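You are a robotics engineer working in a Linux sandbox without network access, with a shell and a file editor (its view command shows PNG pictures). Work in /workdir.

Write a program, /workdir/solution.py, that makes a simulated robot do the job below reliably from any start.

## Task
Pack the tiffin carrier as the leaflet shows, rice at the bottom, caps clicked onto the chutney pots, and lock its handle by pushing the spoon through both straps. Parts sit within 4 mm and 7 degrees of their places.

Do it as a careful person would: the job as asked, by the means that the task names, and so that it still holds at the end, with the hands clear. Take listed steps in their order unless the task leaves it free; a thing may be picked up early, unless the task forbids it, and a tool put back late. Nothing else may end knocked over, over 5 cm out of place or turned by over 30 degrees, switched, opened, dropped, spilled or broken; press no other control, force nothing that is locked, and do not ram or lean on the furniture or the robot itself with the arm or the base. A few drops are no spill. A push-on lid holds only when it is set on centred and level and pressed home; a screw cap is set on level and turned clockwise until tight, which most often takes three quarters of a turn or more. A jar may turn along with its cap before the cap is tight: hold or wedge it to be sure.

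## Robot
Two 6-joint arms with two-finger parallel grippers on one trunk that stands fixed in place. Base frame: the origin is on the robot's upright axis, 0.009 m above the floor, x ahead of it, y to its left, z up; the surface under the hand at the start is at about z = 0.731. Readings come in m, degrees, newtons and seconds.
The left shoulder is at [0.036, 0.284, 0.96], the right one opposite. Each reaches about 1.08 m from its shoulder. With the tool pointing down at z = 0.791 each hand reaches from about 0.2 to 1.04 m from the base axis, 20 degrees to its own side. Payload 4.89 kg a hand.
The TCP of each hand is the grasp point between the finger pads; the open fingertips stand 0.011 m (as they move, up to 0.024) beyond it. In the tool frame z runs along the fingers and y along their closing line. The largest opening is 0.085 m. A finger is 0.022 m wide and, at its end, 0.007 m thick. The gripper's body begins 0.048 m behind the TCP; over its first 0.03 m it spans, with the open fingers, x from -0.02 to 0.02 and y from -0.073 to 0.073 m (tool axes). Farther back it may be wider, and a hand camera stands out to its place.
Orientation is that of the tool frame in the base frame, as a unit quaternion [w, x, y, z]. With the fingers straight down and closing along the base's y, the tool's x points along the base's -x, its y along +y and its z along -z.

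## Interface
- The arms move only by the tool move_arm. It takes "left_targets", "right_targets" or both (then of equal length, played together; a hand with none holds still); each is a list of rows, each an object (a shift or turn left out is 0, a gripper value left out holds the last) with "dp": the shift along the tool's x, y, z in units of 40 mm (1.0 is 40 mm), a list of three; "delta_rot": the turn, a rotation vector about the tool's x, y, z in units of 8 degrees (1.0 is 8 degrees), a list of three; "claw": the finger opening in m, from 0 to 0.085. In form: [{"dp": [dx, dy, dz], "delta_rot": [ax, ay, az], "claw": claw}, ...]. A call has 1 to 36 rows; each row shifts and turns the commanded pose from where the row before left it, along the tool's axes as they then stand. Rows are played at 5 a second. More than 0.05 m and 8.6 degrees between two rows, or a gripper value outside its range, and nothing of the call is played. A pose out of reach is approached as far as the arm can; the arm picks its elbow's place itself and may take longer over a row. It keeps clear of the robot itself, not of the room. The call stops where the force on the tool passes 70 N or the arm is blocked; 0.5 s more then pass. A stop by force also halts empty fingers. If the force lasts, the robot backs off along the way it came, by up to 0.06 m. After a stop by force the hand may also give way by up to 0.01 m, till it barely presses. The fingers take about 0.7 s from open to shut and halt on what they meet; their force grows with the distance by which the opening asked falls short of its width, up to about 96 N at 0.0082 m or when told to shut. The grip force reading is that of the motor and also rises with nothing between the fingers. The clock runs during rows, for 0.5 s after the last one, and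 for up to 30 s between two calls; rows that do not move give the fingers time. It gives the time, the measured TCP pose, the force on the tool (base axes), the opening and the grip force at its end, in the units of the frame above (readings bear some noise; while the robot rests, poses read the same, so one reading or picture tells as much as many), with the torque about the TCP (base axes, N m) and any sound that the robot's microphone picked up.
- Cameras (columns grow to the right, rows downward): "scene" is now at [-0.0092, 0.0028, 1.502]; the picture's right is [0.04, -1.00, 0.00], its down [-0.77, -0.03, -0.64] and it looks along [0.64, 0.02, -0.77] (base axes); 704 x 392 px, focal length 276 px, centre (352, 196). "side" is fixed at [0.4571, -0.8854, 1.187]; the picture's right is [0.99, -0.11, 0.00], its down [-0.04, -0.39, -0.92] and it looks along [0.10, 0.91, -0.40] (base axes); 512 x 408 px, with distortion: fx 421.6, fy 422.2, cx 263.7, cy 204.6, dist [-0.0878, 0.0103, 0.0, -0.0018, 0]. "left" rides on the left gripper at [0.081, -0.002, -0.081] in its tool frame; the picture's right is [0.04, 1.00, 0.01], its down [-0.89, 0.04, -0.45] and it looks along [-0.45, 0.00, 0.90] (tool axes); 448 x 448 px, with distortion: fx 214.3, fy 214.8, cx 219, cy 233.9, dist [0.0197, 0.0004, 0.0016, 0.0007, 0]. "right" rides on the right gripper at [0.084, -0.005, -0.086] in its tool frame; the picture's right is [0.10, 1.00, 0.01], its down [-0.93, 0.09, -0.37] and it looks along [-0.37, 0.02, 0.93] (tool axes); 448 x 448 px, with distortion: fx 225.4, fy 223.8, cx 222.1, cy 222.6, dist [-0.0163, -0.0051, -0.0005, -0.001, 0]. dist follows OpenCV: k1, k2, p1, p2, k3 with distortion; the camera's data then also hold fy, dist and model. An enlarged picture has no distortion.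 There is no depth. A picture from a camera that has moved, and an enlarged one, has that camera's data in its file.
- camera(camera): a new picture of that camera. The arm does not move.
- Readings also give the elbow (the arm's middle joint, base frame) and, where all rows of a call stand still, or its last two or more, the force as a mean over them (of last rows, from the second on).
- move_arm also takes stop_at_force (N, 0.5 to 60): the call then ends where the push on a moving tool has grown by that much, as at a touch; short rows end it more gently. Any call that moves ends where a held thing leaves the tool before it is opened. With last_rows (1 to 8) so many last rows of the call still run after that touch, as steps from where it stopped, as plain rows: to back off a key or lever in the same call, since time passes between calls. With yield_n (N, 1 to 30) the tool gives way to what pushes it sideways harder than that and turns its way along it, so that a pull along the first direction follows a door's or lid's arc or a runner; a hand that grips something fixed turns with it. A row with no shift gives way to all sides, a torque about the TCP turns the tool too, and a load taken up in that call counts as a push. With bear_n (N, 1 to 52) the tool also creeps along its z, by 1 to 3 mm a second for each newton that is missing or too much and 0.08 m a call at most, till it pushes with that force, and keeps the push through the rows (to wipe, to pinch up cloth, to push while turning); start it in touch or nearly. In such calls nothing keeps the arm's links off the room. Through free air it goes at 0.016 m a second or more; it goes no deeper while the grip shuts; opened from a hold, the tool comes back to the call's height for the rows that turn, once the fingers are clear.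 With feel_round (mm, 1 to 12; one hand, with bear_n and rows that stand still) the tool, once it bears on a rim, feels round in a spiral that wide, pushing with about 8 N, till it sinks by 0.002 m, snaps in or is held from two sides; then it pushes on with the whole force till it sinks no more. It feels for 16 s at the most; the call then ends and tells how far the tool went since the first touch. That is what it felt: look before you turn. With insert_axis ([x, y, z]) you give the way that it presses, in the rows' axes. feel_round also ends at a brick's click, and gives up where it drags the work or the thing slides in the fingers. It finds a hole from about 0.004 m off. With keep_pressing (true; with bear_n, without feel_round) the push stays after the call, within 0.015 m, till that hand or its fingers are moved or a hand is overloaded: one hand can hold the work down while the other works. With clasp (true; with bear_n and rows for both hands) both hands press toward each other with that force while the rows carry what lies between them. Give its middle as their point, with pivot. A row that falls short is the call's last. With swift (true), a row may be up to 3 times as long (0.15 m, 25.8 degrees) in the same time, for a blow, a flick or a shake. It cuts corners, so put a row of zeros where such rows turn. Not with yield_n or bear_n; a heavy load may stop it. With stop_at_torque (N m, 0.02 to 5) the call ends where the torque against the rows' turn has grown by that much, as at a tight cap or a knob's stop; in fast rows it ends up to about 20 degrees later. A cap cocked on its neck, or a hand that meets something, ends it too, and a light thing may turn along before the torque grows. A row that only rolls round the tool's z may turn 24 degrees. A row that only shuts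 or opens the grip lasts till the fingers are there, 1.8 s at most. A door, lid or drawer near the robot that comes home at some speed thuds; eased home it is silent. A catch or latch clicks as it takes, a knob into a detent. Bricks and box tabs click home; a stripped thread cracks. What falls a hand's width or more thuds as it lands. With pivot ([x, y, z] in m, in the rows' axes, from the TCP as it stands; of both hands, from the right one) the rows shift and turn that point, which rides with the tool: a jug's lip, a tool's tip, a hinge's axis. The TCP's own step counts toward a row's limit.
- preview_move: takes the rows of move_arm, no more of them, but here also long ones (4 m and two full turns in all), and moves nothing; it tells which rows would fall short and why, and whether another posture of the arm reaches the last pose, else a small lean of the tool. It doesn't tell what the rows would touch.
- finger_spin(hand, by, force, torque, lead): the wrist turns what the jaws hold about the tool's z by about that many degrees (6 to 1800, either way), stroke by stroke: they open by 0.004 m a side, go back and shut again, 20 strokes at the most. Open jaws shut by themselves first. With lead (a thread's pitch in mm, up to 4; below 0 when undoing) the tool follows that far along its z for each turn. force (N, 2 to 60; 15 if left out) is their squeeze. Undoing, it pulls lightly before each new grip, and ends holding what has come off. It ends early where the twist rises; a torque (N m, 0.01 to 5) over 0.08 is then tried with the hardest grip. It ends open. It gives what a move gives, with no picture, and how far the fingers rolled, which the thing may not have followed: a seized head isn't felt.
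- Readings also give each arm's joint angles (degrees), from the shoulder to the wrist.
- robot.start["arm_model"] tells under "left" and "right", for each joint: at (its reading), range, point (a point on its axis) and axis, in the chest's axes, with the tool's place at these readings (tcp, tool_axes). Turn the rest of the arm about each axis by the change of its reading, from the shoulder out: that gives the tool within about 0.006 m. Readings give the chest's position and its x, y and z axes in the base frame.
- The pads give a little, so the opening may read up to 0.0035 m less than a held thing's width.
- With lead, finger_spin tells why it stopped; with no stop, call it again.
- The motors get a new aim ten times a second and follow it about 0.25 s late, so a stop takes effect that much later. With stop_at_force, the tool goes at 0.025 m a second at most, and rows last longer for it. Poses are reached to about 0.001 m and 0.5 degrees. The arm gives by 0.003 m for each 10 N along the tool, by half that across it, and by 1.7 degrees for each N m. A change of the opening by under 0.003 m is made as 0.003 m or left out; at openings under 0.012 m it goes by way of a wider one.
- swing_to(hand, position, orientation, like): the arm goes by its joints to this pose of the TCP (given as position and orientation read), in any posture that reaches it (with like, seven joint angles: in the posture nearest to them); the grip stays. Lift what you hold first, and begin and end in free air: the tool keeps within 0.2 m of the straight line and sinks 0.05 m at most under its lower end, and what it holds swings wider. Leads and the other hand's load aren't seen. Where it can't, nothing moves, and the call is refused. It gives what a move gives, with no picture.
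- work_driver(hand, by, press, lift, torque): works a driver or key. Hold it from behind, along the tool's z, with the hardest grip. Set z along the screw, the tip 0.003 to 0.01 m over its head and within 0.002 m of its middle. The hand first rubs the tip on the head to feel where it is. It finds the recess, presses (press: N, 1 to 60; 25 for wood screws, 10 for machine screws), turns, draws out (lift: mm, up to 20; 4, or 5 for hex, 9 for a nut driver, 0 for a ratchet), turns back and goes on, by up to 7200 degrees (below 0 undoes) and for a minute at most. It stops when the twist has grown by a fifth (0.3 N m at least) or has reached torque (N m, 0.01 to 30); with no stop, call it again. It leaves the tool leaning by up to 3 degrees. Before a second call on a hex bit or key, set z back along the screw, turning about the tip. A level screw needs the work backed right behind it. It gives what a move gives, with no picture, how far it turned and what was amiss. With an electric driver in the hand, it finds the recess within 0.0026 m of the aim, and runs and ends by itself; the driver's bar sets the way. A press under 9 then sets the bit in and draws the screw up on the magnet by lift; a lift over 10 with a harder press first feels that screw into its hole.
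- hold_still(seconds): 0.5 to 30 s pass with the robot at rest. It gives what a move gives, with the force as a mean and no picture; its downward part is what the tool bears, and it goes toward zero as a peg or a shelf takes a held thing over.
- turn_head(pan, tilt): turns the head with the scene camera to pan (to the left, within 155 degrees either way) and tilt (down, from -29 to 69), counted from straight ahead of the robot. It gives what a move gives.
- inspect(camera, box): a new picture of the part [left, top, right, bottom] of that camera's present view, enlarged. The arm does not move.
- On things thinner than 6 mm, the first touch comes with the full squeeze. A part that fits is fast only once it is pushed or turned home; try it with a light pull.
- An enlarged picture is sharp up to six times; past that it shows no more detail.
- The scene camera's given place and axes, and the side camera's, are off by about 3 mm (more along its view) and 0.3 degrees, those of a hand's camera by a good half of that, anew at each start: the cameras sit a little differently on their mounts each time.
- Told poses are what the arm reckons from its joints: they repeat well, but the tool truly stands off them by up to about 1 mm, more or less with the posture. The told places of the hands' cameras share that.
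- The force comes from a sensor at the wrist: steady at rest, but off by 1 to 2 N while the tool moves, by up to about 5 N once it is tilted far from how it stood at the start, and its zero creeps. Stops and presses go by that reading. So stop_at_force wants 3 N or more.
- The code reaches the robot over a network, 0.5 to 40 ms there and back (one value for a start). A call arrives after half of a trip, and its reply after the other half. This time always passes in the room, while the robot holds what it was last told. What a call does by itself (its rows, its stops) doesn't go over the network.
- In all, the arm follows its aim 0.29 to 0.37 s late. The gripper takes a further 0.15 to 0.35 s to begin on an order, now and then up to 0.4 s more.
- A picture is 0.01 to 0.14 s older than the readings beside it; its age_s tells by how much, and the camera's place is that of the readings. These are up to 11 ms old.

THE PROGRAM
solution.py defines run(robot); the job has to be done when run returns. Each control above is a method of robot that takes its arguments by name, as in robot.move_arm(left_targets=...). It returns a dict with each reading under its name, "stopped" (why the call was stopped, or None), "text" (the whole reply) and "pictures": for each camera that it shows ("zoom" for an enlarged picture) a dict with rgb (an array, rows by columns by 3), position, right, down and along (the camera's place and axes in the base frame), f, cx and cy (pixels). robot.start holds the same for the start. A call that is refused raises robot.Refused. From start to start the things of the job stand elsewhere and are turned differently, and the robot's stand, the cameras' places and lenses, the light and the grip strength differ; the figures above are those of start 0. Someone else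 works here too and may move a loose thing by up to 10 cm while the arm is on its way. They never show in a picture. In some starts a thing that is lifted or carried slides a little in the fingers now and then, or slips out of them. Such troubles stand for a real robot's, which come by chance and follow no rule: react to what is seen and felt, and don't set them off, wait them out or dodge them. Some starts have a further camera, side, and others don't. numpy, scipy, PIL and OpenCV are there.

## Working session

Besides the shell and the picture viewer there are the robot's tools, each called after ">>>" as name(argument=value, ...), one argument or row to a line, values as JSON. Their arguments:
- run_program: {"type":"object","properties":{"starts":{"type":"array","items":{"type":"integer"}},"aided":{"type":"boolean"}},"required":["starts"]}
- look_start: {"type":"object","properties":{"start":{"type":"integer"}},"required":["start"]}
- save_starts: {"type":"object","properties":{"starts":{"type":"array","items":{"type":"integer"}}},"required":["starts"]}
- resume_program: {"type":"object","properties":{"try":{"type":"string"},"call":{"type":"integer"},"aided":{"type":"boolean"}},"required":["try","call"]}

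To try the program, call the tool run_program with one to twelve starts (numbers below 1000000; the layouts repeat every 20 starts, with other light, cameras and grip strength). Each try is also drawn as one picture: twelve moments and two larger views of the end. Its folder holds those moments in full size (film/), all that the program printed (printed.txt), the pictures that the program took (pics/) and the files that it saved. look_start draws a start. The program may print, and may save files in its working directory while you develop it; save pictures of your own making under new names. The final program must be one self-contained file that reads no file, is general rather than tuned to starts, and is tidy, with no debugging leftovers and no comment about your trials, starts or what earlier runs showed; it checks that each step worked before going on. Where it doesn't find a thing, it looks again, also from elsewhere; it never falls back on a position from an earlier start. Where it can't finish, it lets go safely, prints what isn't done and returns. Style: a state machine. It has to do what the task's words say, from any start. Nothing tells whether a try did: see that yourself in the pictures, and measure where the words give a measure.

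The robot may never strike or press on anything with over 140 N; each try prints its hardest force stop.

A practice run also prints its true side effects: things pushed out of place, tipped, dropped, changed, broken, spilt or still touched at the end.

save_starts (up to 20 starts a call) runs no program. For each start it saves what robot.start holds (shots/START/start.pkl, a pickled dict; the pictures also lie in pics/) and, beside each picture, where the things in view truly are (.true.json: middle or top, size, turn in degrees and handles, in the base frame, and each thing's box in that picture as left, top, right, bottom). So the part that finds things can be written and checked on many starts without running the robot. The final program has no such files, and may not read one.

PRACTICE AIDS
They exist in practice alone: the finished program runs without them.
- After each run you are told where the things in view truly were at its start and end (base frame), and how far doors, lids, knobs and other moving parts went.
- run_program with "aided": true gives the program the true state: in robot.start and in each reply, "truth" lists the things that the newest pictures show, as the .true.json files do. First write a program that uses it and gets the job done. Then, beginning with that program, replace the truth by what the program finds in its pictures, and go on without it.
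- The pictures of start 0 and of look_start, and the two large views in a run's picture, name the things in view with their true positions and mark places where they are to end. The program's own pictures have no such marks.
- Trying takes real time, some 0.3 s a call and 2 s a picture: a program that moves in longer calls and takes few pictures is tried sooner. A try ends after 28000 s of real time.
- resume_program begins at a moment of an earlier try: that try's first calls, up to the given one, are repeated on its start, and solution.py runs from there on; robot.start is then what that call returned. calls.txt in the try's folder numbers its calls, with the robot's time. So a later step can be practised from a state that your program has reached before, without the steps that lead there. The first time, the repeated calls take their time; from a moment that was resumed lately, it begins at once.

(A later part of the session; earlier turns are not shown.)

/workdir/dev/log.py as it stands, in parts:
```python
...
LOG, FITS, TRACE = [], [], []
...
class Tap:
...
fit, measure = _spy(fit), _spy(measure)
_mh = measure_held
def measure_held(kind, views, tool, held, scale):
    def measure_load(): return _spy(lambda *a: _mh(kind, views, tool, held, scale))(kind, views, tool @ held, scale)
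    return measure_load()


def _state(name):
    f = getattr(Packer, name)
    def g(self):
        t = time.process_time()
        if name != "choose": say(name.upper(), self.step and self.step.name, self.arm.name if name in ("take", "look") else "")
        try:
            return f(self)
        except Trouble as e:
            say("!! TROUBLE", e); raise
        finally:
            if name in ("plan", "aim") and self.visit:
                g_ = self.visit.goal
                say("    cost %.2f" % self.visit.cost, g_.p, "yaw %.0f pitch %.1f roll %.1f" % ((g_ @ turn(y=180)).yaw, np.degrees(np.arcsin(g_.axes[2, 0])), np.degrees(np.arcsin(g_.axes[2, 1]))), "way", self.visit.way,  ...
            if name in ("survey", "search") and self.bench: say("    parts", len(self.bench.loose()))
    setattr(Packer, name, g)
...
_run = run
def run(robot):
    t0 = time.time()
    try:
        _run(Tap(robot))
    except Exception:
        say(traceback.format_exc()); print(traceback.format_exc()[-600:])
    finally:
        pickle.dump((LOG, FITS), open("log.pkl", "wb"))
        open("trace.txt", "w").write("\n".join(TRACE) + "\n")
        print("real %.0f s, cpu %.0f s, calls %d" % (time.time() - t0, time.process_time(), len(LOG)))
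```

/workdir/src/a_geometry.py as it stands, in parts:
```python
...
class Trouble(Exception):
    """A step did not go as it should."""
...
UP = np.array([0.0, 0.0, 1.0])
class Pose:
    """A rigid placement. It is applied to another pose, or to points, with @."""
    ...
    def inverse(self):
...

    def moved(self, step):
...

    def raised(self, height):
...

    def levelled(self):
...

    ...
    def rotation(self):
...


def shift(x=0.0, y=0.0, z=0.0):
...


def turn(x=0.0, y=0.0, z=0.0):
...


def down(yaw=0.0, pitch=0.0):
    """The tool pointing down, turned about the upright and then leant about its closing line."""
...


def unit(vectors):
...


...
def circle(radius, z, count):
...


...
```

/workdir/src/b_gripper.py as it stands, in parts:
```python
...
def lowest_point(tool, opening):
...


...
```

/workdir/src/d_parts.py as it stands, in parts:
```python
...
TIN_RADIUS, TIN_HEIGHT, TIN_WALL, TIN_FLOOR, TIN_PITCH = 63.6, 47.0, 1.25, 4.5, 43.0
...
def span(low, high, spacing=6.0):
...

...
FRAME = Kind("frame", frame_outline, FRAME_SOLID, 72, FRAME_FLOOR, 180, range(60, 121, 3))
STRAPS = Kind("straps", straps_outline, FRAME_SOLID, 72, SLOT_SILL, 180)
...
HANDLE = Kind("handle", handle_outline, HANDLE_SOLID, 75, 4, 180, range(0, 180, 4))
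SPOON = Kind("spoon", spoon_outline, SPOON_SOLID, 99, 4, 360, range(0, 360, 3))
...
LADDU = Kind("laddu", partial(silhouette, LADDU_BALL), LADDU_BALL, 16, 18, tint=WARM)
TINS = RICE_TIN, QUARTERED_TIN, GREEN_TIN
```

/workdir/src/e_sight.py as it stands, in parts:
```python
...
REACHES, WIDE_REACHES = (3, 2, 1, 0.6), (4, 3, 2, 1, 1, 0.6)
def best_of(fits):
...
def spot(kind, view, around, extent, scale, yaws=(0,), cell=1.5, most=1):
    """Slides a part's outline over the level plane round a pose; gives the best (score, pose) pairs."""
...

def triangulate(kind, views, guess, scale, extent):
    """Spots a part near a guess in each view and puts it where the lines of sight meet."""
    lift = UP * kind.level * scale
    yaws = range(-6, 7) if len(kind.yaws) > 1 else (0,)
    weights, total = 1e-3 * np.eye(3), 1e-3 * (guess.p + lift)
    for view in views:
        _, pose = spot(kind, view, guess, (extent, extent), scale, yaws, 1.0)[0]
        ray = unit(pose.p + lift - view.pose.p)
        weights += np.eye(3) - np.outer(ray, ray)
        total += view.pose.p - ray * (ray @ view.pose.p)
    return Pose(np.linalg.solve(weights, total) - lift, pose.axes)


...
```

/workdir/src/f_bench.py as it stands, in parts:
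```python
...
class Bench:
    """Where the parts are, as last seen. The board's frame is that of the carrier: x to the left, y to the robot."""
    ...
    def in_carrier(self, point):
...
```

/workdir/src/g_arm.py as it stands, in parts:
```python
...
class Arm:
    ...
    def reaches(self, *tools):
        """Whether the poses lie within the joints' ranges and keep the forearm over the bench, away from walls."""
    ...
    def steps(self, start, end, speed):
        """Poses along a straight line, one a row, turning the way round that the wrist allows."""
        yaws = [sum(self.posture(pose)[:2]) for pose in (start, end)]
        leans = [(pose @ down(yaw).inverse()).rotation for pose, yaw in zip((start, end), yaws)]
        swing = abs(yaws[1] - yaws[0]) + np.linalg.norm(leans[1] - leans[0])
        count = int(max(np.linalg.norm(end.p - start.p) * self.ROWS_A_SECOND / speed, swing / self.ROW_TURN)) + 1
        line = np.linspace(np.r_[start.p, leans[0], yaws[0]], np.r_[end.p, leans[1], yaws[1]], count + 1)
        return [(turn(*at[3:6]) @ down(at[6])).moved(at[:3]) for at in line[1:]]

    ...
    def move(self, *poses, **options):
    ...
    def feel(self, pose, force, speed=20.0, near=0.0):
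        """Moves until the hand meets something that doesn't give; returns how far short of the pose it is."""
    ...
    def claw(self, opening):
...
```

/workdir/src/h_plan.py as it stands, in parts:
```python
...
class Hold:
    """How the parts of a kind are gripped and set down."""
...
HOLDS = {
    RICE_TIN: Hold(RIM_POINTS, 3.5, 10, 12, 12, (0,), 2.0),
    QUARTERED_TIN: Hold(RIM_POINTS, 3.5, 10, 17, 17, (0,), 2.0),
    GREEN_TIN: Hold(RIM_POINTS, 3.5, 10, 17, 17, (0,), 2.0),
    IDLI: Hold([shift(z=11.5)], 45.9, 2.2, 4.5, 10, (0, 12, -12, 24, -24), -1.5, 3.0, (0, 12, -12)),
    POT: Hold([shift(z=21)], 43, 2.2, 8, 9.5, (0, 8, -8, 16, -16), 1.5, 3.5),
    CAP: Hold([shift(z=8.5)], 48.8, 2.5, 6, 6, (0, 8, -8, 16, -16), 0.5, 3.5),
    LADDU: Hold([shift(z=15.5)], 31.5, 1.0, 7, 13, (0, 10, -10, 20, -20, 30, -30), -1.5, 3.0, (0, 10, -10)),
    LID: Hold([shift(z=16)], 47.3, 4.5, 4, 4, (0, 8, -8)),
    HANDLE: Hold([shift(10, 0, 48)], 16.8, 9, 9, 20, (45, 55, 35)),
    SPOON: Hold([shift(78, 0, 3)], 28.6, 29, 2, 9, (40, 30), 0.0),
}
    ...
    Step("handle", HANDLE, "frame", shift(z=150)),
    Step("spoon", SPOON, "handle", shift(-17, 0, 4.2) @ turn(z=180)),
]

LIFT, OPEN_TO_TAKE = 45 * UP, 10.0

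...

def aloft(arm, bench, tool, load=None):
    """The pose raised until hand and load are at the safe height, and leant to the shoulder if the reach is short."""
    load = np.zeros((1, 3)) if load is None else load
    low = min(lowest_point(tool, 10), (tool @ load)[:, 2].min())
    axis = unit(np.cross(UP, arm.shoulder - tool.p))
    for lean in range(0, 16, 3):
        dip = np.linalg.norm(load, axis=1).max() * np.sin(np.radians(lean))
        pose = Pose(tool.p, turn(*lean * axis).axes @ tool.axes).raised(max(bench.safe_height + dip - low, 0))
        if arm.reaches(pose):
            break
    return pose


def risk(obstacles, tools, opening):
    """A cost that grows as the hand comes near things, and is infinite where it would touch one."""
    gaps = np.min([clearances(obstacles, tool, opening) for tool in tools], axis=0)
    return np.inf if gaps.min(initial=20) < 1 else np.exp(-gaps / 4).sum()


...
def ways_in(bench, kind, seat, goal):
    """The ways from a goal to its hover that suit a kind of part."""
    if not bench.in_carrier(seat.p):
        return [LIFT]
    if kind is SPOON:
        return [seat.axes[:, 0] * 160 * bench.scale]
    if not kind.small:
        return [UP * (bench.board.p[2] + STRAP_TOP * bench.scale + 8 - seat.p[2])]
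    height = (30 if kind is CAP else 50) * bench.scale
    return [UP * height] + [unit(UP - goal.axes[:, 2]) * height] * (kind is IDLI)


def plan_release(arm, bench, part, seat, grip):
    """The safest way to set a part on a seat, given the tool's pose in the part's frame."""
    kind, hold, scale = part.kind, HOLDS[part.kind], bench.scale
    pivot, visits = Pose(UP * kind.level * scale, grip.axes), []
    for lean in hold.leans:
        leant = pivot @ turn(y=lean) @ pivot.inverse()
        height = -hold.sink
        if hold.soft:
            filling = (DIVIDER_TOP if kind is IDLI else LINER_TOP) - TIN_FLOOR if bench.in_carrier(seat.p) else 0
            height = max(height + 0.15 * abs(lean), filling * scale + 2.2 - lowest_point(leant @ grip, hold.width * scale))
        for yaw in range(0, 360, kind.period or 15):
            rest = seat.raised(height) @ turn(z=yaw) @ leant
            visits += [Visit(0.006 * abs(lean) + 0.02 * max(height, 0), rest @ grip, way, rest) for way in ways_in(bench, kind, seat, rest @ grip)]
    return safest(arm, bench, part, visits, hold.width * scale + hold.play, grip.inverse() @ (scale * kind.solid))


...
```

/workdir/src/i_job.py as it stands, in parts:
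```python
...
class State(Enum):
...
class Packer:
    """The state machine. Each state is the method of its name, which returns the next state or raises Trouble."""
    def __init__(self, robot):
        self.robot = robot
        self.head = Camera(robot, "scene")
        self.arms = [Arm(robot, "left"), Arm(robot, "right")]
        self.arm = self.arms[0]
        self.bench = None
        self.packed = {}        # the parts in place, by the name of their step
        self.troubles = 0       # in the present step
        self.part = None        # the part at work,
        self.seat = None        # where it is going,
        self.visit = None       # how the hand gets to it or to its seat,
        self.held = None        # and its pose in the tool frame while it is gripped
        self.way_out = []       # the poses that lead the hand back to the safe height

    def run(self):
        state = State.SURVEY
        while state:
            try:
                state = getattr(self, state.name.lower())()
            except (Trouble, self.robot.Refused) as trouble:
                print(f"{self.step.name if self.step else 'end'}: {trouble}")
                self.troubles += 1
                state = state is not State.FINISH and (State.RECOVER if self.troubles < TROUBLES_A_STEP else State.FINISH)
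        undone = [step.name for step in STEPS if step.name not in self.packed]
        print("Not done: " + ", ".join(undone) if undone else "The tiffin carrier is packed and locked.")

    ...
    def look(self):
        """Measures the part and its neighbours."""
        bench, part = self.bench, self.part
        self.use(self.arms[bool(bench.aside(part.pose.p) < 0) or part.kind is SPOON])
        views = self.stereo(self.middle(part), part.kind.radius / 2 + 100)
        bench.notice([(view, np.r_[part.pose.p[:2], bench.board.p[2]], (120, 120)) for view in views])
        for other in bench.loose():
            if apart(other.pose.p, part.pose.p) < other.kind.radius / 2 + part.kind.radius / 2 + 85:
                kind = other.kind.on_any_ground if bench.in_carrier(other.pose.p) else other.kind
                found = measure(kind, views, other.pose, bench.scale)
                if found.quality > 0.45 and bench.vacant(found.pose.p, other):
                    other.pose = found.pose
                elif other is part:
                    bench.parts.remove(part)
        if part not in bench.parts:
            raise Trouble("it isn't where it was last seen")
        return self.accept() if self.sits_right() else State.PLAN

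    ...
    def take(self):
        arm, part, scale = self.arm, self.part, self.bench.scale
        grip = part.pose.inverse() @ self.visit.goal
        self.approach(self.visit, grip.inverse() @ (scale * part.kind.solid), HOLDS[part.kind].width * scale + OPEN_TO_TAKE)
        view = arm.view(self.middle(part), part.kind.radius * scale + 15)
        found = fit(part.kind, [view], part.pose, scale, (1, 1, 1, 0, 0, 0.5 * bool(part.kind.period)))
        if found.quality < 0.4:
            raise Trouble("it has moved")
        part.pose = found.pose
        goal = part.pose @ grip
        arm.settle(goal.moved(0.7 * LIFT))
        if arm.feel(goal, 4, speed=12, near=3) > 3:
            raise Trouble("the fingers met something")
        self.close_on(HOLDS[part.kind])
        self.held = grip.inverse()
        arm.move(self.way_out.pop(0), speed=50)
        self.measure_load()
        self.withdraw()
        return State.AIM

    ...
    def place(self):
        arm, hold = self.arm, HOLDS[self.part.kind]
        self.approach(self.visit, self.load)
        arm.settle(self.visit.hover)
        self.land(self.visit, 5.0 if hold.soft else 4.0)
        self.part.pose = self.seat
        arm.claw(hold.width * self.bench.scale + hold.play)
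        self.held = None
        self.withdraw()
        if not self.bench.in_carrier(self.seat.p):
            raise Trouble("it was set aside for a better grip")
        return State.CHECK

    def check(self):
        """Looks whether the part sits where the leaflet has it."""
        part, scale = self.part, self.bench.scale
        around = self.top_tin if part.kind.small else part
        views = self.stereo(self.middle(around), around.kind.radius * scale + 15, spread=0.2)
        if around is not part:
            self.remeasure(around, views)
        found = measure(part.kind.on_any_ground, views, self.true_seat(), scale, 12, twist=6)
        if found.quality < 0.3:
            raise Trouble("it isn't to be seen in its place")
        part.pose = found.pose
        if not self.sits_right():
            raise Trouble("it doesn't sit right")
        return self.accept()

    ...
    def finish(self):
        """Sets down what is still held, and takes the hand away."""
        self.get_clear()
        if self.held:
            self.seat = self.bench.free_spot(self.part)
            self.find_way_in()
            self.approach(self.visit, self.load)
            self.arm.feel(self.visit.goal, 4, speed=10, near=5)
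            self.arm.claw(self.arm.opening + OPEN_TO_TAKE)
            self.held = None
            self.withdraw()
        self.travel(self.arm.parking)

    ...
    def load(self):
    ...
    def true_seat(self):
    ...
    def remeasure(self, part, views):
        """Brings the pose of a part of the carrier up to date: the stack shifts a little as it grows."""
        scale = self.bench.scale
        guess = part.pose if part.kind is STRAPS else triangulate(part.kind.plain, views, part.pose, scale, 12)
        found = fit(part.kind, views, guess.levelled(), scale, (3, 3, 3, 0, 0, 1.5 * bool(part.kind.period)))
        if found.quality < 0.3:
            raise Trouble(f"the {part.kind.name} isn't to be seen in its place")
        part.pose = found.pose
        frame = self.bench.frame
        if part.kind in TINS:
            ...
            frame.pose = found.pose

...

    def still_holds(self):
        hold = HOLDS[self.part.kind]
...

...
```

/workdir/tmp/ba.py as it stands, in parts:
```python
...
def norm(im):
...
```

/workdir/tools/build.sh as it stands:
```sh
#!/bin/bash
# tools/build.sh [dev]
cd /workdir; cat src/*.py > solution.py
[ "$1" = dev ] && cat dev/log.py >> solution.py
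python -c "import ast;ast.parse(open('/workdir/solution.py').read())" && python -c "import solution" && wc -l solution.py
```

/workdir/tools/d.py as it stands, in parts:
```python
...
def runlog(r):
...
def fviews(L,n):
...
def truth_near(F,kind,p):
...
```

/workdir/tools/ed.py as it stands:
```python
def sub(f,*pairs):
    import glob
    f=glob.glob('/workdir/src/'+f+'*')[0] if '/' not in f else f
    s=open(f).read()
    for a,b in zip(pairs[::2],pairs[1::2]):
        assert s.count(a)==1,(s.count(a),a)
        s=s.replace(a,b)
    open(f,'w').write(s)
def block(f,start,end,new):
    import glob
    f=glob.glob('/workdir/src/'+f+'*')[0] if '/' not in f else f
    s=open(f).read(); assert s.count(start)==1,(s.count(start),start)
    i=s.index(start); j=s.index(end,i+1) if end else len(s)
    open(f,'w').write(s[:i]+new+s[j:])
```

View /workdir/tmp/a.png

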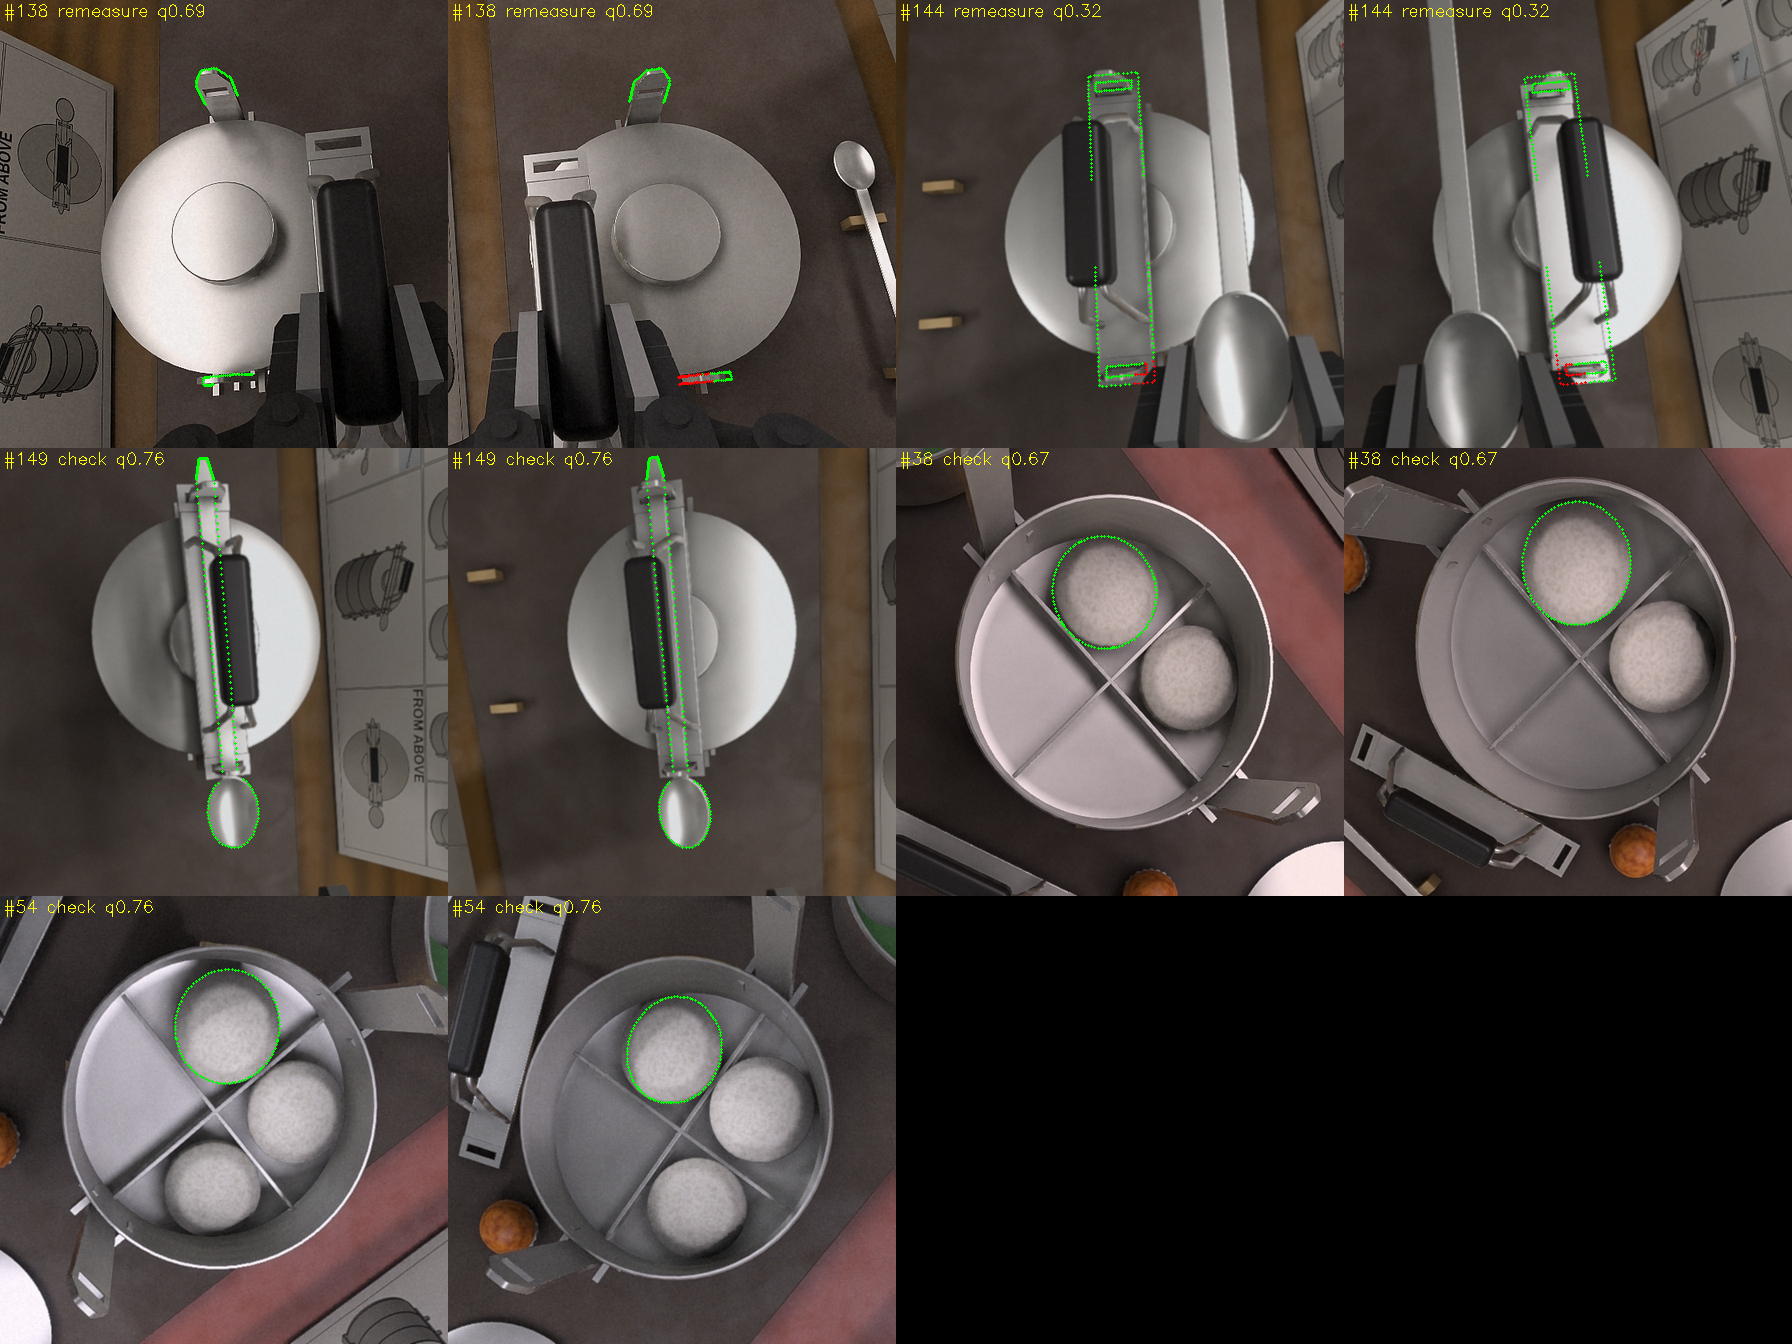

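```bash
cd /workdir && cat > tools/s.py <<'E'
# python tools/s.py RUNGLOB : slides in hand, and end errors of checks by truth
import sys; sys.path.insert(0,'/workdir/tools')
from d import *
for r in sorted(glob.glob('/workdir/runs/'+sys.argv[1]+'*')):
    L=pickle.load(open(r+'/log.pkl','rb'))
    for n,F in enumerate(L[1]):
        if F['who']=='measure_load':
            tool=Pose(*F['views'][0][2])@shift(z=18); m=tool.inverse()@Pose(*F['pose'])@Pose(*F['guess']).inverse()@tool
            if np.linalg.norm(m.p)>2 or np.linalg.norm(m.rotation)>2.5: print(r[14:],'#%d'%n,F['views'][0][0],F['kind'],'q%.2f'%F['quality'],m.p.round(1),m.rotation.round(1))
E
python tools/s.py 01[89]; python - <<'E'
import sys; sys.path.insert(0,'/workdir/tools')
from d import *
L=runlog('019_start1')[0]
print(L[138][2]['text'][:400]); 
for i in (134,135,137,138,184,185,187): r=L[i][2]; print(i,r['time_s'],[r[h+k] for h in('left','right') for k in('_gripper_width','_grip_force')])
E
python tools/t.py 019_start1 139 330 | grep "check idli\|look idli\|cost.*way \[.*5.\..\]\|remeasure quar" | cut -c1-140
```

```text
018_start0 #6 68 rice tin q0.85 [-0.4 -2.1  0.9] [ 0.6  0.1 -0.2]
018_start1 #13 101 quartered tin q0.73 [1.6 1.7 0.8] [-0.  -0.2 -0.8]
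019_start0 #8 74 rice tin q0.79 [-4.  -1.1  1. ] [ 1.5  0.3 -3.7]
019_start0 #145 580 handle q0.67 [ 0.8 -0.5  0.8] [0.9 9.  0.3]
019_start0 #146 587 handle q0.76 [-0.2  0.1 -1. ] [-0.1  4.3  0.1]
019_start1 #35 186 idli q0.89 [-1.5 -0.1  1.4] [0. 0. 0.]
019_start1 #120 502 laddu q0.92 [-2.6 -0.3  4. ] [-0.  0. -0.]
time_s: 271.2
left_position: [0.6111, 0.2131, 0.9862]
left_orientation: [0.05, 0.545, 0.837, -0.008]
left_force: [0.7, 0.0, -0.7]
left_torque: [-0.04, 0.09, -0.01]
left_gripper_width: 0.0448
left_grip_force: 0.1
left_joint angles: [6.0, 12.3, 0.0, 101.2, 118.3, 86.6, -60.1]
left_elbow: [0.149, 0.404, 1.3753]
right_position: [0.4344, -0.3226, 1.1986]
right_orientation: [-0.002, 0.0, 1.0, -0.001]
ri
134 264.7 [0.0458, 4.2, 0.0851, 0.1]
135 266.6 [0.0458, 4.1, 0.0851, 0.1]
137 268.9 [0.0458, 4.0, 0.0851, 0.1]
138 271.2 [0.0448, 0.1, 0.0851, 0.0]
184 360.6 [0.0508, 0.2, 0.0455, 7.6]
185 362.4 [0.0508, 0.0, 0.0455, 7.8]
187 364.5 [0.0508, 0.1, 0.0441, 0.1]
143 #23 look idli q 0.86 [423.7 427.4 746.4] d [0.7 -0.6 0.5] yaw 0.0 tilt 0.0 | err [-0.3 -0.6 -0.6] tilt* 0
159 #26 remeasure quartered tin q 0.68 [625.4 15.4 806.8] d [-0.6 0.7 0.9] yaw 91.9 tilt 0.0 | err [-0.6 0.4 -0.7] yaw -0.1 tilt* 0
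160 cost 0.58 [647.8 -6. 847.7] yaw -43 pitch -24.0 roll 0.0 way [-8. 7.4 51.2] cpu 0.4
172 #29 remeasure quartered tin q 0.66 [626.1 14.6 805.7] d [-0.3 0.2 4.] yaw 91.7 tilt 0.0 | err [0.1 -0.4 -1.8] yaw -0.3 tilt* 0
172 #31 check idli q 0.83 [652.9 -10.8 809.9] d [-1. 0.8 -0.5] yaw -43.3 tilt 0.0 | err [0.9 -0.8 -2.1] tilt* 0
177 #33 look idli q 0.91 [608.6 -339. 760.4] d [0.4 0.6 1.9] yaw 0.0 tilt 0.0 | err [-1.4 0. 1.4] tilt* 0
194 #36 look idli q 0.89 [655.9 355.6 758.3] d [-0.3 -0.2 -0.2] yaw 0.0 tilt 0.0 | err [-0.1 -0.4 -0.7] tilt* 0
210 #39 remeasure quartered tin q 0.80 [625.6 14.3 806.3] d [-0.5 -0.4 0.6] yaw 91.6 tilt 0.0 | err [-0.4 -0.7 -1.2] yaw -0.4 tilt* 0
211 cost 0.76 [647.7 37.4 847.3] yaw 47 pitch -24.0 roll 0.0 way [-7.5 -7.9 51.2] cpu 0.4
223 #42 remeasure quartered tin q 0.71 [626. 14.6 806.3] d [-0.5 -0.2 0.1] yaw 91.7 tilt 0.0 | err [0. -0.4 -1.2] yaw -0.3 tilt* 0
223 #44 check idli q 0.74 [652.9 43.3 809.8] d [0.6 1. -1.3] yaw 46.7 tilt 0.0 | err [-0.1 0.3 -2.2] tilt* 0
227 #45 look idli q 0.91 [612.7 234.9 758.6] d [-0.4 23.7 0.1] yaw 23.9 tilt 0.0 | err [-0.3 -0.1 -0.4] tilt* 0
243 #48 remeasure quartered tin q 0.73 [626.5 14.7 806.4] d [-0.6 0.1 0.] yaw 91.7 tilt 0.0 | err [0.5 -0.3 -1.1] yaw -0.3 tilt* 0
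244 cost 0.70 [604. 36. 847.3] yaw -43 pitch 24.0 roll 0.0 way [7.9 -7.5 51.2] cpu 0.5
256 #51 remeasure quartered tin q 0.73 [626.2 14.6 805.9] d [-0.8 -0.1 2.] yaw 91.6 tilt 0.0 | err [0.2 -0.4 -1.6] yaw -0.4 tilt* 0
256 #53 check idli q 0.77 [600.6 43.3 810.] d [2.2 2.5 -0.5] yaw 136.6 tilt 0.0 | err [0.6 0.3 -2.] tilt* 0
261 #55 look idli q 0.88 [613.7 -359.6 759.8] d [2.3 -21. 1.3] yaw -0.1 tilt 0.0 | err [-1.3 0.4 0.8] tilt* 0
277 #58 remeasure quartered tin q 0.63 [625.2 14.4 806.6] d [-0.5 0.3 0.7] yaw 91.3 tilt 0.0 | err [-0.8 -0.6 -0.9] yaw -0.7 tilt* 0
278 cost 0.72 [603.2 -8.9 847.6] yaw 46 pitch 24.0 roll 0.0 way [7.5 7.9 51.2] cpu 0.5
290 #61 remeasure quartered tin q 0.74 [625.1 14.4 806.2] d [-0.6 -0. 2.1] yaw 91.4 tilt 0.0 | err [-0.9 -0.6 -1.3] yaw -0.6 tilt* 0
290 #63 check idli q 0.78 [598.1 -14.2 811.3] d [-0.6 -0.9 0.4] yaw -133.6 tilt 0.0 | err [-0.9 -0.2 -0.7] tilt* 0
307 #69 remeasure quartered tin q 0.53 [624.8 13.9 806.2] d [-0.3 0. 0.] yaw 91.3 tilt 0.0 | err [-1.2 -1.1 -1.3] yaw -0.7 tilt* 0
```

```bash
cd /workdir && cat > solution.py <<'E'
import numpy as np
def run(robot):
    def look(tag):
        r=robot.inspect(camera="right",box=[120,160,330,370])
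        print(tag,[(t['centre'],t['tilt'],t['yaw']) for t in r['truth'] if 'idli' in t['name'] and abs(t['centre'][0]-.67)<.02],r.get('right_gripper_width'))
    look('start')
    for c in (.047,.050,.053):
        r=robot.move_arm(right_targets=[{"claw":c}]); print(r['right_force'],r['right_gripper_width'],r['right_grip_force']); look(c)
    for k in range(3):
        r=robot.move_arm(right_targets=[{"dp":[.407*.1,0,-.914*.1]}]); print(r['right_position'],r['right_force']); look('up')
E
```

```text
(no output)
```

>>> resume_program(
  try="019_start0",
  call=249,
  aided=true,
)

```text
start 0: the program ran to its end; ended at 475 s after 13 calls; force stops 0; side effects: the hand isn't clear of tf idli0; picture: runs/020_start0/film.png
truly, at the start (base frame, m): lemon rice tin middle [0.543, 0.198, 0.765], turned 90.0 degrees; quartered tiffin tin middle [0.547, -0.185, 0.765], turned 28.0 degrees; green lined tiffin tin middle [0.72, 0.209, 0.765], turned 128.0 degrees; small idli middle [0.508, -0.338, 0.753], turned -135.0 degrees; small idli middle [0.495, 0.426, 0.742], turned -145.0 degrees; small idli middle [0.628, 0.367, 0.753], turned -174.0 degrees; small idli middle [0.798, 0.386, 0.742], turned 47.0 degrees; chutney pot middle [0.68, 0.393, 0.756], turned 78.0 degrees; laddu middle [0.62, 0.148, 0.758], turned 24.0 degrees; chutney pot middle [0.681, -0.281, 0.756], turned -163.0 degrees; laddu middle [0.646, -0.071, 0.758], turned -7.0 degrees; tiffin lid middle [0.711, -0.173, 0.751], turned -32.0 degrees; tiffin carrier handle middle [0.578, 0.012, 0.77], turned -68.0 degrees; long locking spoon middle [0.511, 0.021, 0.755], turned -88.0 degrees; blue pot cap middle [0.616, -0.292, 0.748], turned 21.0 degrees; blue pot cap middle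 [0.802, -0.325, 0.744], turned -16.0 degrees
truly, at the end (base frame, m): lemon rice tin middle [0.696, 0.031, 0.769], turned 93.0 degrees; quartered tiffin tin middle [0.696, 0.031, 0.812], turned 93.0 degrees; green lined tiffin tin middle [0.72, 0.209, 0.765], turned 128.0 degrees; small idli middle [0.67, 0.055, 0.804], turned -161.0 degrees; small idli middle [0.718, 0.06, 0.804], turned 172.0 degrees; small idli middle [0.724, 0.008, 0.804], turned -85.0 degrees; small idli middle [0.804, 0.397, 0.742], turned 55.0 degrees; chutney pot middle [0.68, 0.393, 0.756], turned 78.0 degrees; laddu middle [0.62, 0.148, 0.758], turned 24.0 degrees; chutney pot middle [0.681, -0.281, 0.756], turned -163.0 degrees; laddu middle [0.646, -0.071, 0.758], turned -7.0 degrees; tiffin lid middle [0.711, -0.173, 0.751], turned -32.0 degrees; tiffin carrier handle middle [0.578, 0.012, 0.77], turned -68.0 degrees; long locking spoon middle [0.511, 0.021, 0.755], turned -88.0 degrees; blue pot cap middle [0.616, -0.292, 0.748], turned 21.0 degrees; blue pot cap middle [0.802, -0.325, 0.744], turned -16.0 degrees
start [([0.669, 0.055, 0.812], 0, -161.0)] None
[-0.8, -1.6, 0.4] 0.0467 0.1
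0.047 [([0.67, 0.055, 0.804], 0, -161.0)] None
[-0.9, -1.5, 0.2] 0.0499 0.2
0.05 [([0.67, 0.055, 0.804], 0, -161.0)] None
[-0.7, -1.4, 0.2] 0.0528 0.1
0.053 [([0.67, 0.055, 0.804], 0, -161.0)] None
[0.6743, 0.0497, 0.8331] [-0.8, -1.6, 0.1]
up [([0.67, 0.055, 0.804], 0, -161.0)] None
[0.6742, 0.0497, 0.8377] [-0.9, -2.0, -0.4]
up [([0.67, 0.055, 0.804], 0, -161.0)] None
[0.6743, 0.0498, 0.8416] [-0.6, -1.4, -0.5]
up [([0.67, 0.055, 0.804], 0, -161.0)] None
```

```bash
cd /workdir && python - <<'E'
import sys; sys.path.insert(0,'tools')
from ed import *
sub('g_','leans = [(pose @ down(yaw).inverse()).rotation for','leans = [(down(yaw).inverse() @ pose).rotation for',
'(turn(*at[3:6]) @ down(at[6])).moved','(down(at[6]) @ turn(*at[3:6])).moved')
block('e_','def triangulate(','def measure_held','''def triangulate(kind, views, guess, scale, extent, height_known=False):
    """Spots a part near a guess in each view and puts it where the lines of sight meet."""
    guess, lift = guess.levelled(), UP * kind.level * scale
    yaws = range(-6, 7) if len(kind.yaws) > 1 else (0,)
    weights = np.diag([1e-3, 1e-3, 1e3 if height_known else 1e-3])
    total = weights @ (guess.p + lift)
    for view in views:
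        _, pose = spot(kind.plain, view, guess, (extent, extent), scale, yaws, 1.0)[0]
        ray = unit(pose.p + lift - view.pose.p)
        weights += np.eye(3) - np.outer(ray, ray)
        total += view.pose.p - ray * (ray @ view.pose.p)
    return Pose(np.linalg.solve(weights, total) - lift, pose.axes)


def measure(kind, views, guess, scale, extent=25, twist=90, seated=False):
    """The pose of a part near a guess.

    It counts as level, and if it should be seated as at the height guessed, unless the views clearly say otherwise.
    """
    fits, spin = [], 3 * bool(kind.period)
    for height_known in (True, False) if seated else (False,):
        pose = triangulate(kind, views, guess, scale, extent, height_known)
        if kind in TINS:
            turned = (pose @ turn(z=yaw) for yaw in span(-twist, twist, 1.5))
            pose = max(turned, key=partial(support, kind, views, scale))
        fits.append(fit(kind, views, pose, scale, (5, 5, 0.2 if height_known else 5, 0, 0, spin)))
    best = fits[-1] if fits[-1].quality > fits[0].quality + 0.1 else fits[0]
    if kind in (FRAME, LADDU):
        return best
    middle = shift(z=kind.level * scale)
    starts = [pose @ middle @ turn(*lean) for lean in (circle(20, 0, 4) if kind.small else [(0, 0)])]
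    tilted = best_of(fit(kind, views, start @ middle.inverse(), scale, (5, 5, 5, 15, 15, spin), WIDE_REACHES, start)
                     for start in starts)
    return tilted if tilted.quality > best_of(fits).quality + (0.13 if kind.small or seated else 0.06) else best


''')
sub('h_','''Hold([shift(z=11.5)], 45.9, 2.2, 4.5, 10, (0, 12, -12, 24, -24), -1.5, 3.0, (0, 12, -12))''',
'''Hold([shift(z=11.5)], 45.9, 2.4, 10, 10, (0, 12, -12), -1.5, 1.1, (0, 12, -12))''',
'''31.5, 1.0, 7, 13, (0, 10, -10, 20, -20, 30, -30), -1.5, 3.0,''','''31.5, 1.0, 9, 13, (0, 10, -10, 20, -20, 30, -30), -1.5, 2.2,''',
'''47.3, 4.5, 4, 4, (0, 8, -8))''','''47.3, 6, 4.8, 4.8, (0, 8, -8))''',
'''28.6, 29, 2, 9, (40, 30), 0.0)''','''28.6, 29, 7, 11.5, (30, 40), 0.0)''',
'''shift(-17, 0, 4.2)''','''shift(-17, 0, 4.7)''',
'''    pivot, visits = Pose(UP * kind.level * scale, grip.axes), []
''','''    pivot, visits, inside = Pose(3 * UP, grip.axes), [], bench.in_carrier(seat.p)
''','''- TIN_FLOOR if bench.in_carrier(seat.p) else 0''','''- TIN_FLOOR if inside else 0''',
'''        for yaw in range(0, 360, kind.period or 15):
            rest''','''        for yaw in range(0, 360, kind.period if inside and kind.period else 15):
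            rest''')
block('h_','def aloft(','def risk(','''def aloft(arm, bench, tool, load=None):
    """The pose raised until hand and load are at the safe height, with room for the load to sag.

    Where the reach is short, that room is given up and the hand leans towards the shoulder.
    """
    load = np.zeros((1, 3)) if load is None else load
    low = min(lowest_point(tool, 10), (tool @ load)[:, 2].min())
    axis = unit(np.cross(UP, arm.shoulder - tool.p))
    for lean, sag in [(0, 8), (0, 4)] + [(lean, lean) for lean in range(0, 16, 3)]:
        dip = np.linalg.norm(load, axis=1).max() * np.sin(np.radians(sag))
        pose = Pose(tool.p, turn(*lean * axis).axes @ tool.axes).raised(max(bench.safe_height + dip - low, 0))
        if arm.reaches(pose):
            break
    return pose


''')
sub('i_','''        arm.move(self.way_out.pop(0), speed=50)
        self.measure_load()
''','''        if part.kind is SPOON and part.pose.p[2] > self.bench.board.p[2] + TIN_HEIGHT:
            self.way_out = [pose.moved(part.pose.axes[:, 0] * SPOON_STROKE * scale) for pose in (goal, self.way_out[1])]
        if arm.feel(self.way_out[0], 9 if part.kind in TINS else 5, speed=25):
            self.let_go(OPEN_TO_TAKE)
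            self.way_out = [aloft(arm, self.bench, arm.goal)]
            raise Trouble("it doesn't come free")
        self.way_out.pop(0)
        self.measure_load()
''','''        arm.claw(hold.width * self.bench.scale + hold.play)
        self.held = None
''','''        self.let_go(hold.play)
''','''            self.arm.claw(self.arm.opening + OPEN_TO_TAKE)
            self.held = None
''','''            self.let_go(OPEN_TO_TAKE)
''','''            self.held = None
            self.arm.claw(HOLDS[self.part.kind].width * self.bench.scale + HOLDS[self.part.kind].play)
''','''            self.let_go(HOLDS[self.part.kind].play)
''','''    def still_holds(self):''','''    def let_go(self, play):
        """Opens no wider than need be, so that the pads guide what drops."""
        self.held = None
        for wider in (0, 3):
            self.arm.claw(HOLDS[self.part.kind].width * self.bench.scale + play + wider)
            if self.arm.squeeze < 1.2:
                break

    def still_holds(self):''','''self.true_seat(), scale, 12, twist=6)''','''self.true_seat(), scale, 12, twist=6, seated=True)''',
'''                kind = other.kind.on_any_ground if bench.in_carrier(other.pose.p) else other.kind
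                found = measure(kind, views, other.pose, bench.scale)
''','''                if bench.in_carrier(other.pose.p):
                    guess = other.pose.raised(self.true_seat().p[2] - other.pose.p[2])
                    found = measure(other.kind.on_any_ground, views, guess, bench.scale, seated=True)
                else:
                    found = measure(other.kind, views, other.pose, bench.scale)
''','''        guess = part.pose if part.kind is STRAPS else triangulate(part.kind.plain, views, part.pose, scale, 12)
        found = fit(part.kind, views, guess.levelled(), scale, (3, 3, 3, 0, 0, 1.5 * bool(part.kind.period)))
''','''        kind = part.kind.on_any_ground
        guess = part.pose if kind is STRAPS else triangulate(kind, views, part.pose, scale, 12, height_known=True)
        slack = 3, 3, 0.2 if part.kind in (STRAPS, HANDLE) else 3, 0, 0, 1.5 * bool(kind.period)
        found = fit(kind, views, guess, scale, slack)
''')
sub('h_','LIFT, OPEN_TO_TAKE = 45 * UP, 10.0','LIFT, OPEN_TO_TAKE, SPOON_STROKE = 45 * UP, 10.0, 160.0','* 160 * bench','* SPOON_STROKE * bench')
sub('dev/log.py','''        t = time.process_time()
''','''        t = time.process_time()
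        if name in ("choose", "take", "aim", "place", "check", "press", "recover"): SNAPS[len(LOG) - 1] = freeze(self, name)
''','''def _state(name):''','''import io, base64, zlib
SNAPS = {}
def freeze(packer, name):
    class P(pickle.Pickler):
        def persistent_id(self, o):
            if isinstance(o, Kind): return ("kind", o.name)
            if isinstance(o, Tap): return ("robot", 0)
            if isinstance(o, type) and globals().get(o.__name__) is o: return ("class", o.__name__)
            if isinstance(o, np.ndarray) and o.ndim == 3 and o.dtype == np.uint8: return ("rgb", o.shape)
    b = io.BytesIO(); P(b, 1 + 1).dump((packer, name)); return zlib.compress(b.getvalue())
def thaw(blob, robot):
    class U(pickle.Unpickler):
        def persistent_load(self, i):
            return {"kind": lambda: next(k for k in globals().values() if isinstance(k, Kind) and k.name == i[1]), "robot": lambda: robot, "class": lambda: globals()[i[1]], "rgb": lambda: np.zeros(i[1], np.uint8)}[i[0]]()
    return U(io.BytesIO(zlib.decompress(blob))).load()
RESUME = None


def _state(name):''','''        _run(Tap(robot))
''','''        if RESUME:
            packer, name = thaw(base64.b64decode(RESUME), Tap(robot))
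            packer.run(State[name.upper()])
        else:
            _run(Tap(robot))
''','pickle.dump((LOG, FITS), open','pickle.dump((LOG, FITS, SNAPS), open')
sub('i_','''    def run(self):
        state = State.SURVEY
''','''    def run(self, state=State.SURVEY):
''')
E
cat > tools/resume.sh <<'E'
#!/bin/bash
# tools/resume.sh RUN CALL [extra.py] : dev build that goes on from that snapshot
cd /workdir; tools/build.sh dev; python -c "
import pickle,base64
S=pickle.load(open('runs/$1/log.pkl','rb'))[2]
open('solution.py','a').write('\nRESUME=%r\n'%base64.b64encode(S[$2]))"
[ -n "$3" ] && cat $3 >> solution.py; true
E
chmod +x tools/resume.sh; tools/build.sh dev; python - <<'E'
import sys,pickle,cv2; sys.path.insert(0,'/workdir')
import solution as S
L=pickle.load(open('/workdir/runs/019_start0/log.pkl','rb'))[0]
def fat(r):
    r=dict(r); r['pictures']={k:dict(p,rgb=cv2.imdecode(p['rgb'],1)) for k,p in r['pictures'].items()}; return r
class R:
    start=fat(L[0][2]); Refused=KeyError; n=0
    def camera(s,camera): s.n+=1; return fat(L[s.n][2])
t=S.Tap(R()); p=S.Packer(t); p.bench=S.Bench(S.Pose(),1); b=S.freeze(p,'choose'); print(len(b), S.thaw(b,t)[0].bench.frame.kind is S.FRAME)
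E
```

```text
1656 solution.py
7435 True
```

```bash
cd /workdir && cat > tmp/u6.py <<'E'
import sys; sys.path.insert(0,'/workdir/tools')
from d import *
L=runlog('019_start1'); k,vs,g,p,s=fviews(L,144); g=fviews(L,140)[3]; k=k.on_any_ground
for sl in (.2,3):
    f=fit(k,vs,triangulate(k,vs,g,s,12,True),s,(3,3,sl,0,0,1.5)); print(f.quality,f.pose.p,f.pose.yaw,g.p,g.yaw)
for r in ('019_start0','019_start1'):
    L=runlog(r)
    for n,F in enumerate(L[1]):
        if F['who']=='check':
            k,vs,g,p,s=fviews(L,n); t=truth_near(F,k,p)
            f=measure(k.on_any_ground,vs,g,s,12,6,True)
            if k not in TINS: print(n,k.name,'%.2f %.2f'%(F['quality'],f.quality),(f.pose@(0,0,500*t['size'][2])-1000*np.array(t['centre'])).round(1),(f.pose.p-g.p).round(1),round(f.pose.tilt))
E
python tmp/u6.py
```

```text
0.6181705086170423 [624.93  15.49 915.9 ] 92.26841642739171 [626.2   15.91 915.92] 92.84784985685731
0.6143803695333132 [624.94  15.52 915.5 ] 92.18795071056157 [626.2   15.91 915.92] 92.84784985685731
27 idli 0.81 0.81 [ 0.8  0.4 -1.1] [ 1.   1.8 -0. ] 0
38 idli 0.67 0.69 [ 1.3  0.8 -0.9] [-1.9  2.4  0. ] 0
54 idli 0.76 0.77 [-0.2  0.1 -1.3] [1.5 0.2 0. ] 0
66 idli 0.80 0.79 [ 0.2 -0.1 -1.1] [-0.   1.2 -0. ] 0
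85 pot 0.90 0.87 [ 0.  -0.4  0.1] [-0.3  0.3  0. ] 0
94 pot 0.95 0.94 [0.8 0.8 0.2] [0.2 0.1 0. ] 0
102 cap 0.87 0.87 [-0.1  0.4  2. ] [0.5 0.4 2.8] 0
110 cap 0.92 0.91 [-0.7  0.3  1.1] [-0.  -0.2  1.7] 0
121 laddu 0.80 0.81 [-0.3  0.5 -1. ] [-0.1  3.4  0. ] 0
130 laddu 0.84 0.82 [ 0.4  0.2 -0.4] [-0.4 -1.6 -0. ] 0
137 lid 0.87 0.80 [-0.2  0.3  0.4] [ 0.7 -0.   0.3] 0
31 idli 0.83 0.83 [ 0.9 -0.7 -1.6] [-1.   0.8 -0. ] 0
44 idli 0.74 0.75 [-0.   0.2 -1. ] [ 0.7  0.9 -0. ] 0
53 idli 0.77 0.76 [ 0.7  0.3 -1.4] [ 2.3  2.5 -0. ] 0
63 idli 0.78 0.79 [-0.8 -0.2 -1.1] [-0.6 -0.9  0. ] 0
81 pot 0.80 0.80 [-1.2 -1.3  0.1] [ 0.8 -0.1 -0. ] 0
91 pot 0.92 0.92 [-0.  -0.1 -0.1] [ 1.  -0.3  0.1] 0
99 cap 0.82 0.81 [-1.1 -0.6  2.3] [-0.3 -0.8  3. ] 0
107 cap 0.95 0.94 [-1.6 -0.4  1.4] [-1.2 -0.1  1.9] 0
116 laddu 0.88 0.87 [ 0.6  0.  -1. ] [ 0.2 -0.1 -0. ] 0
126 laddu 0.73 0.73 [-1.3 -0.7 -0.7] [-1.3 -3.7  0. ] 0
133 lid 0.89 0.89 [-0.9 -0.6  1.1] [-0.1  0.8  1.4] 0
140 handle 0.61 0.61 [ 0.2 -0.1  0.2] [ 1.5 -0.9  0. ] 0
149 spoon 0.76 0.76 [-0.4 -0.9  1.3] [-0.7  0.6 -5.6] 0
```

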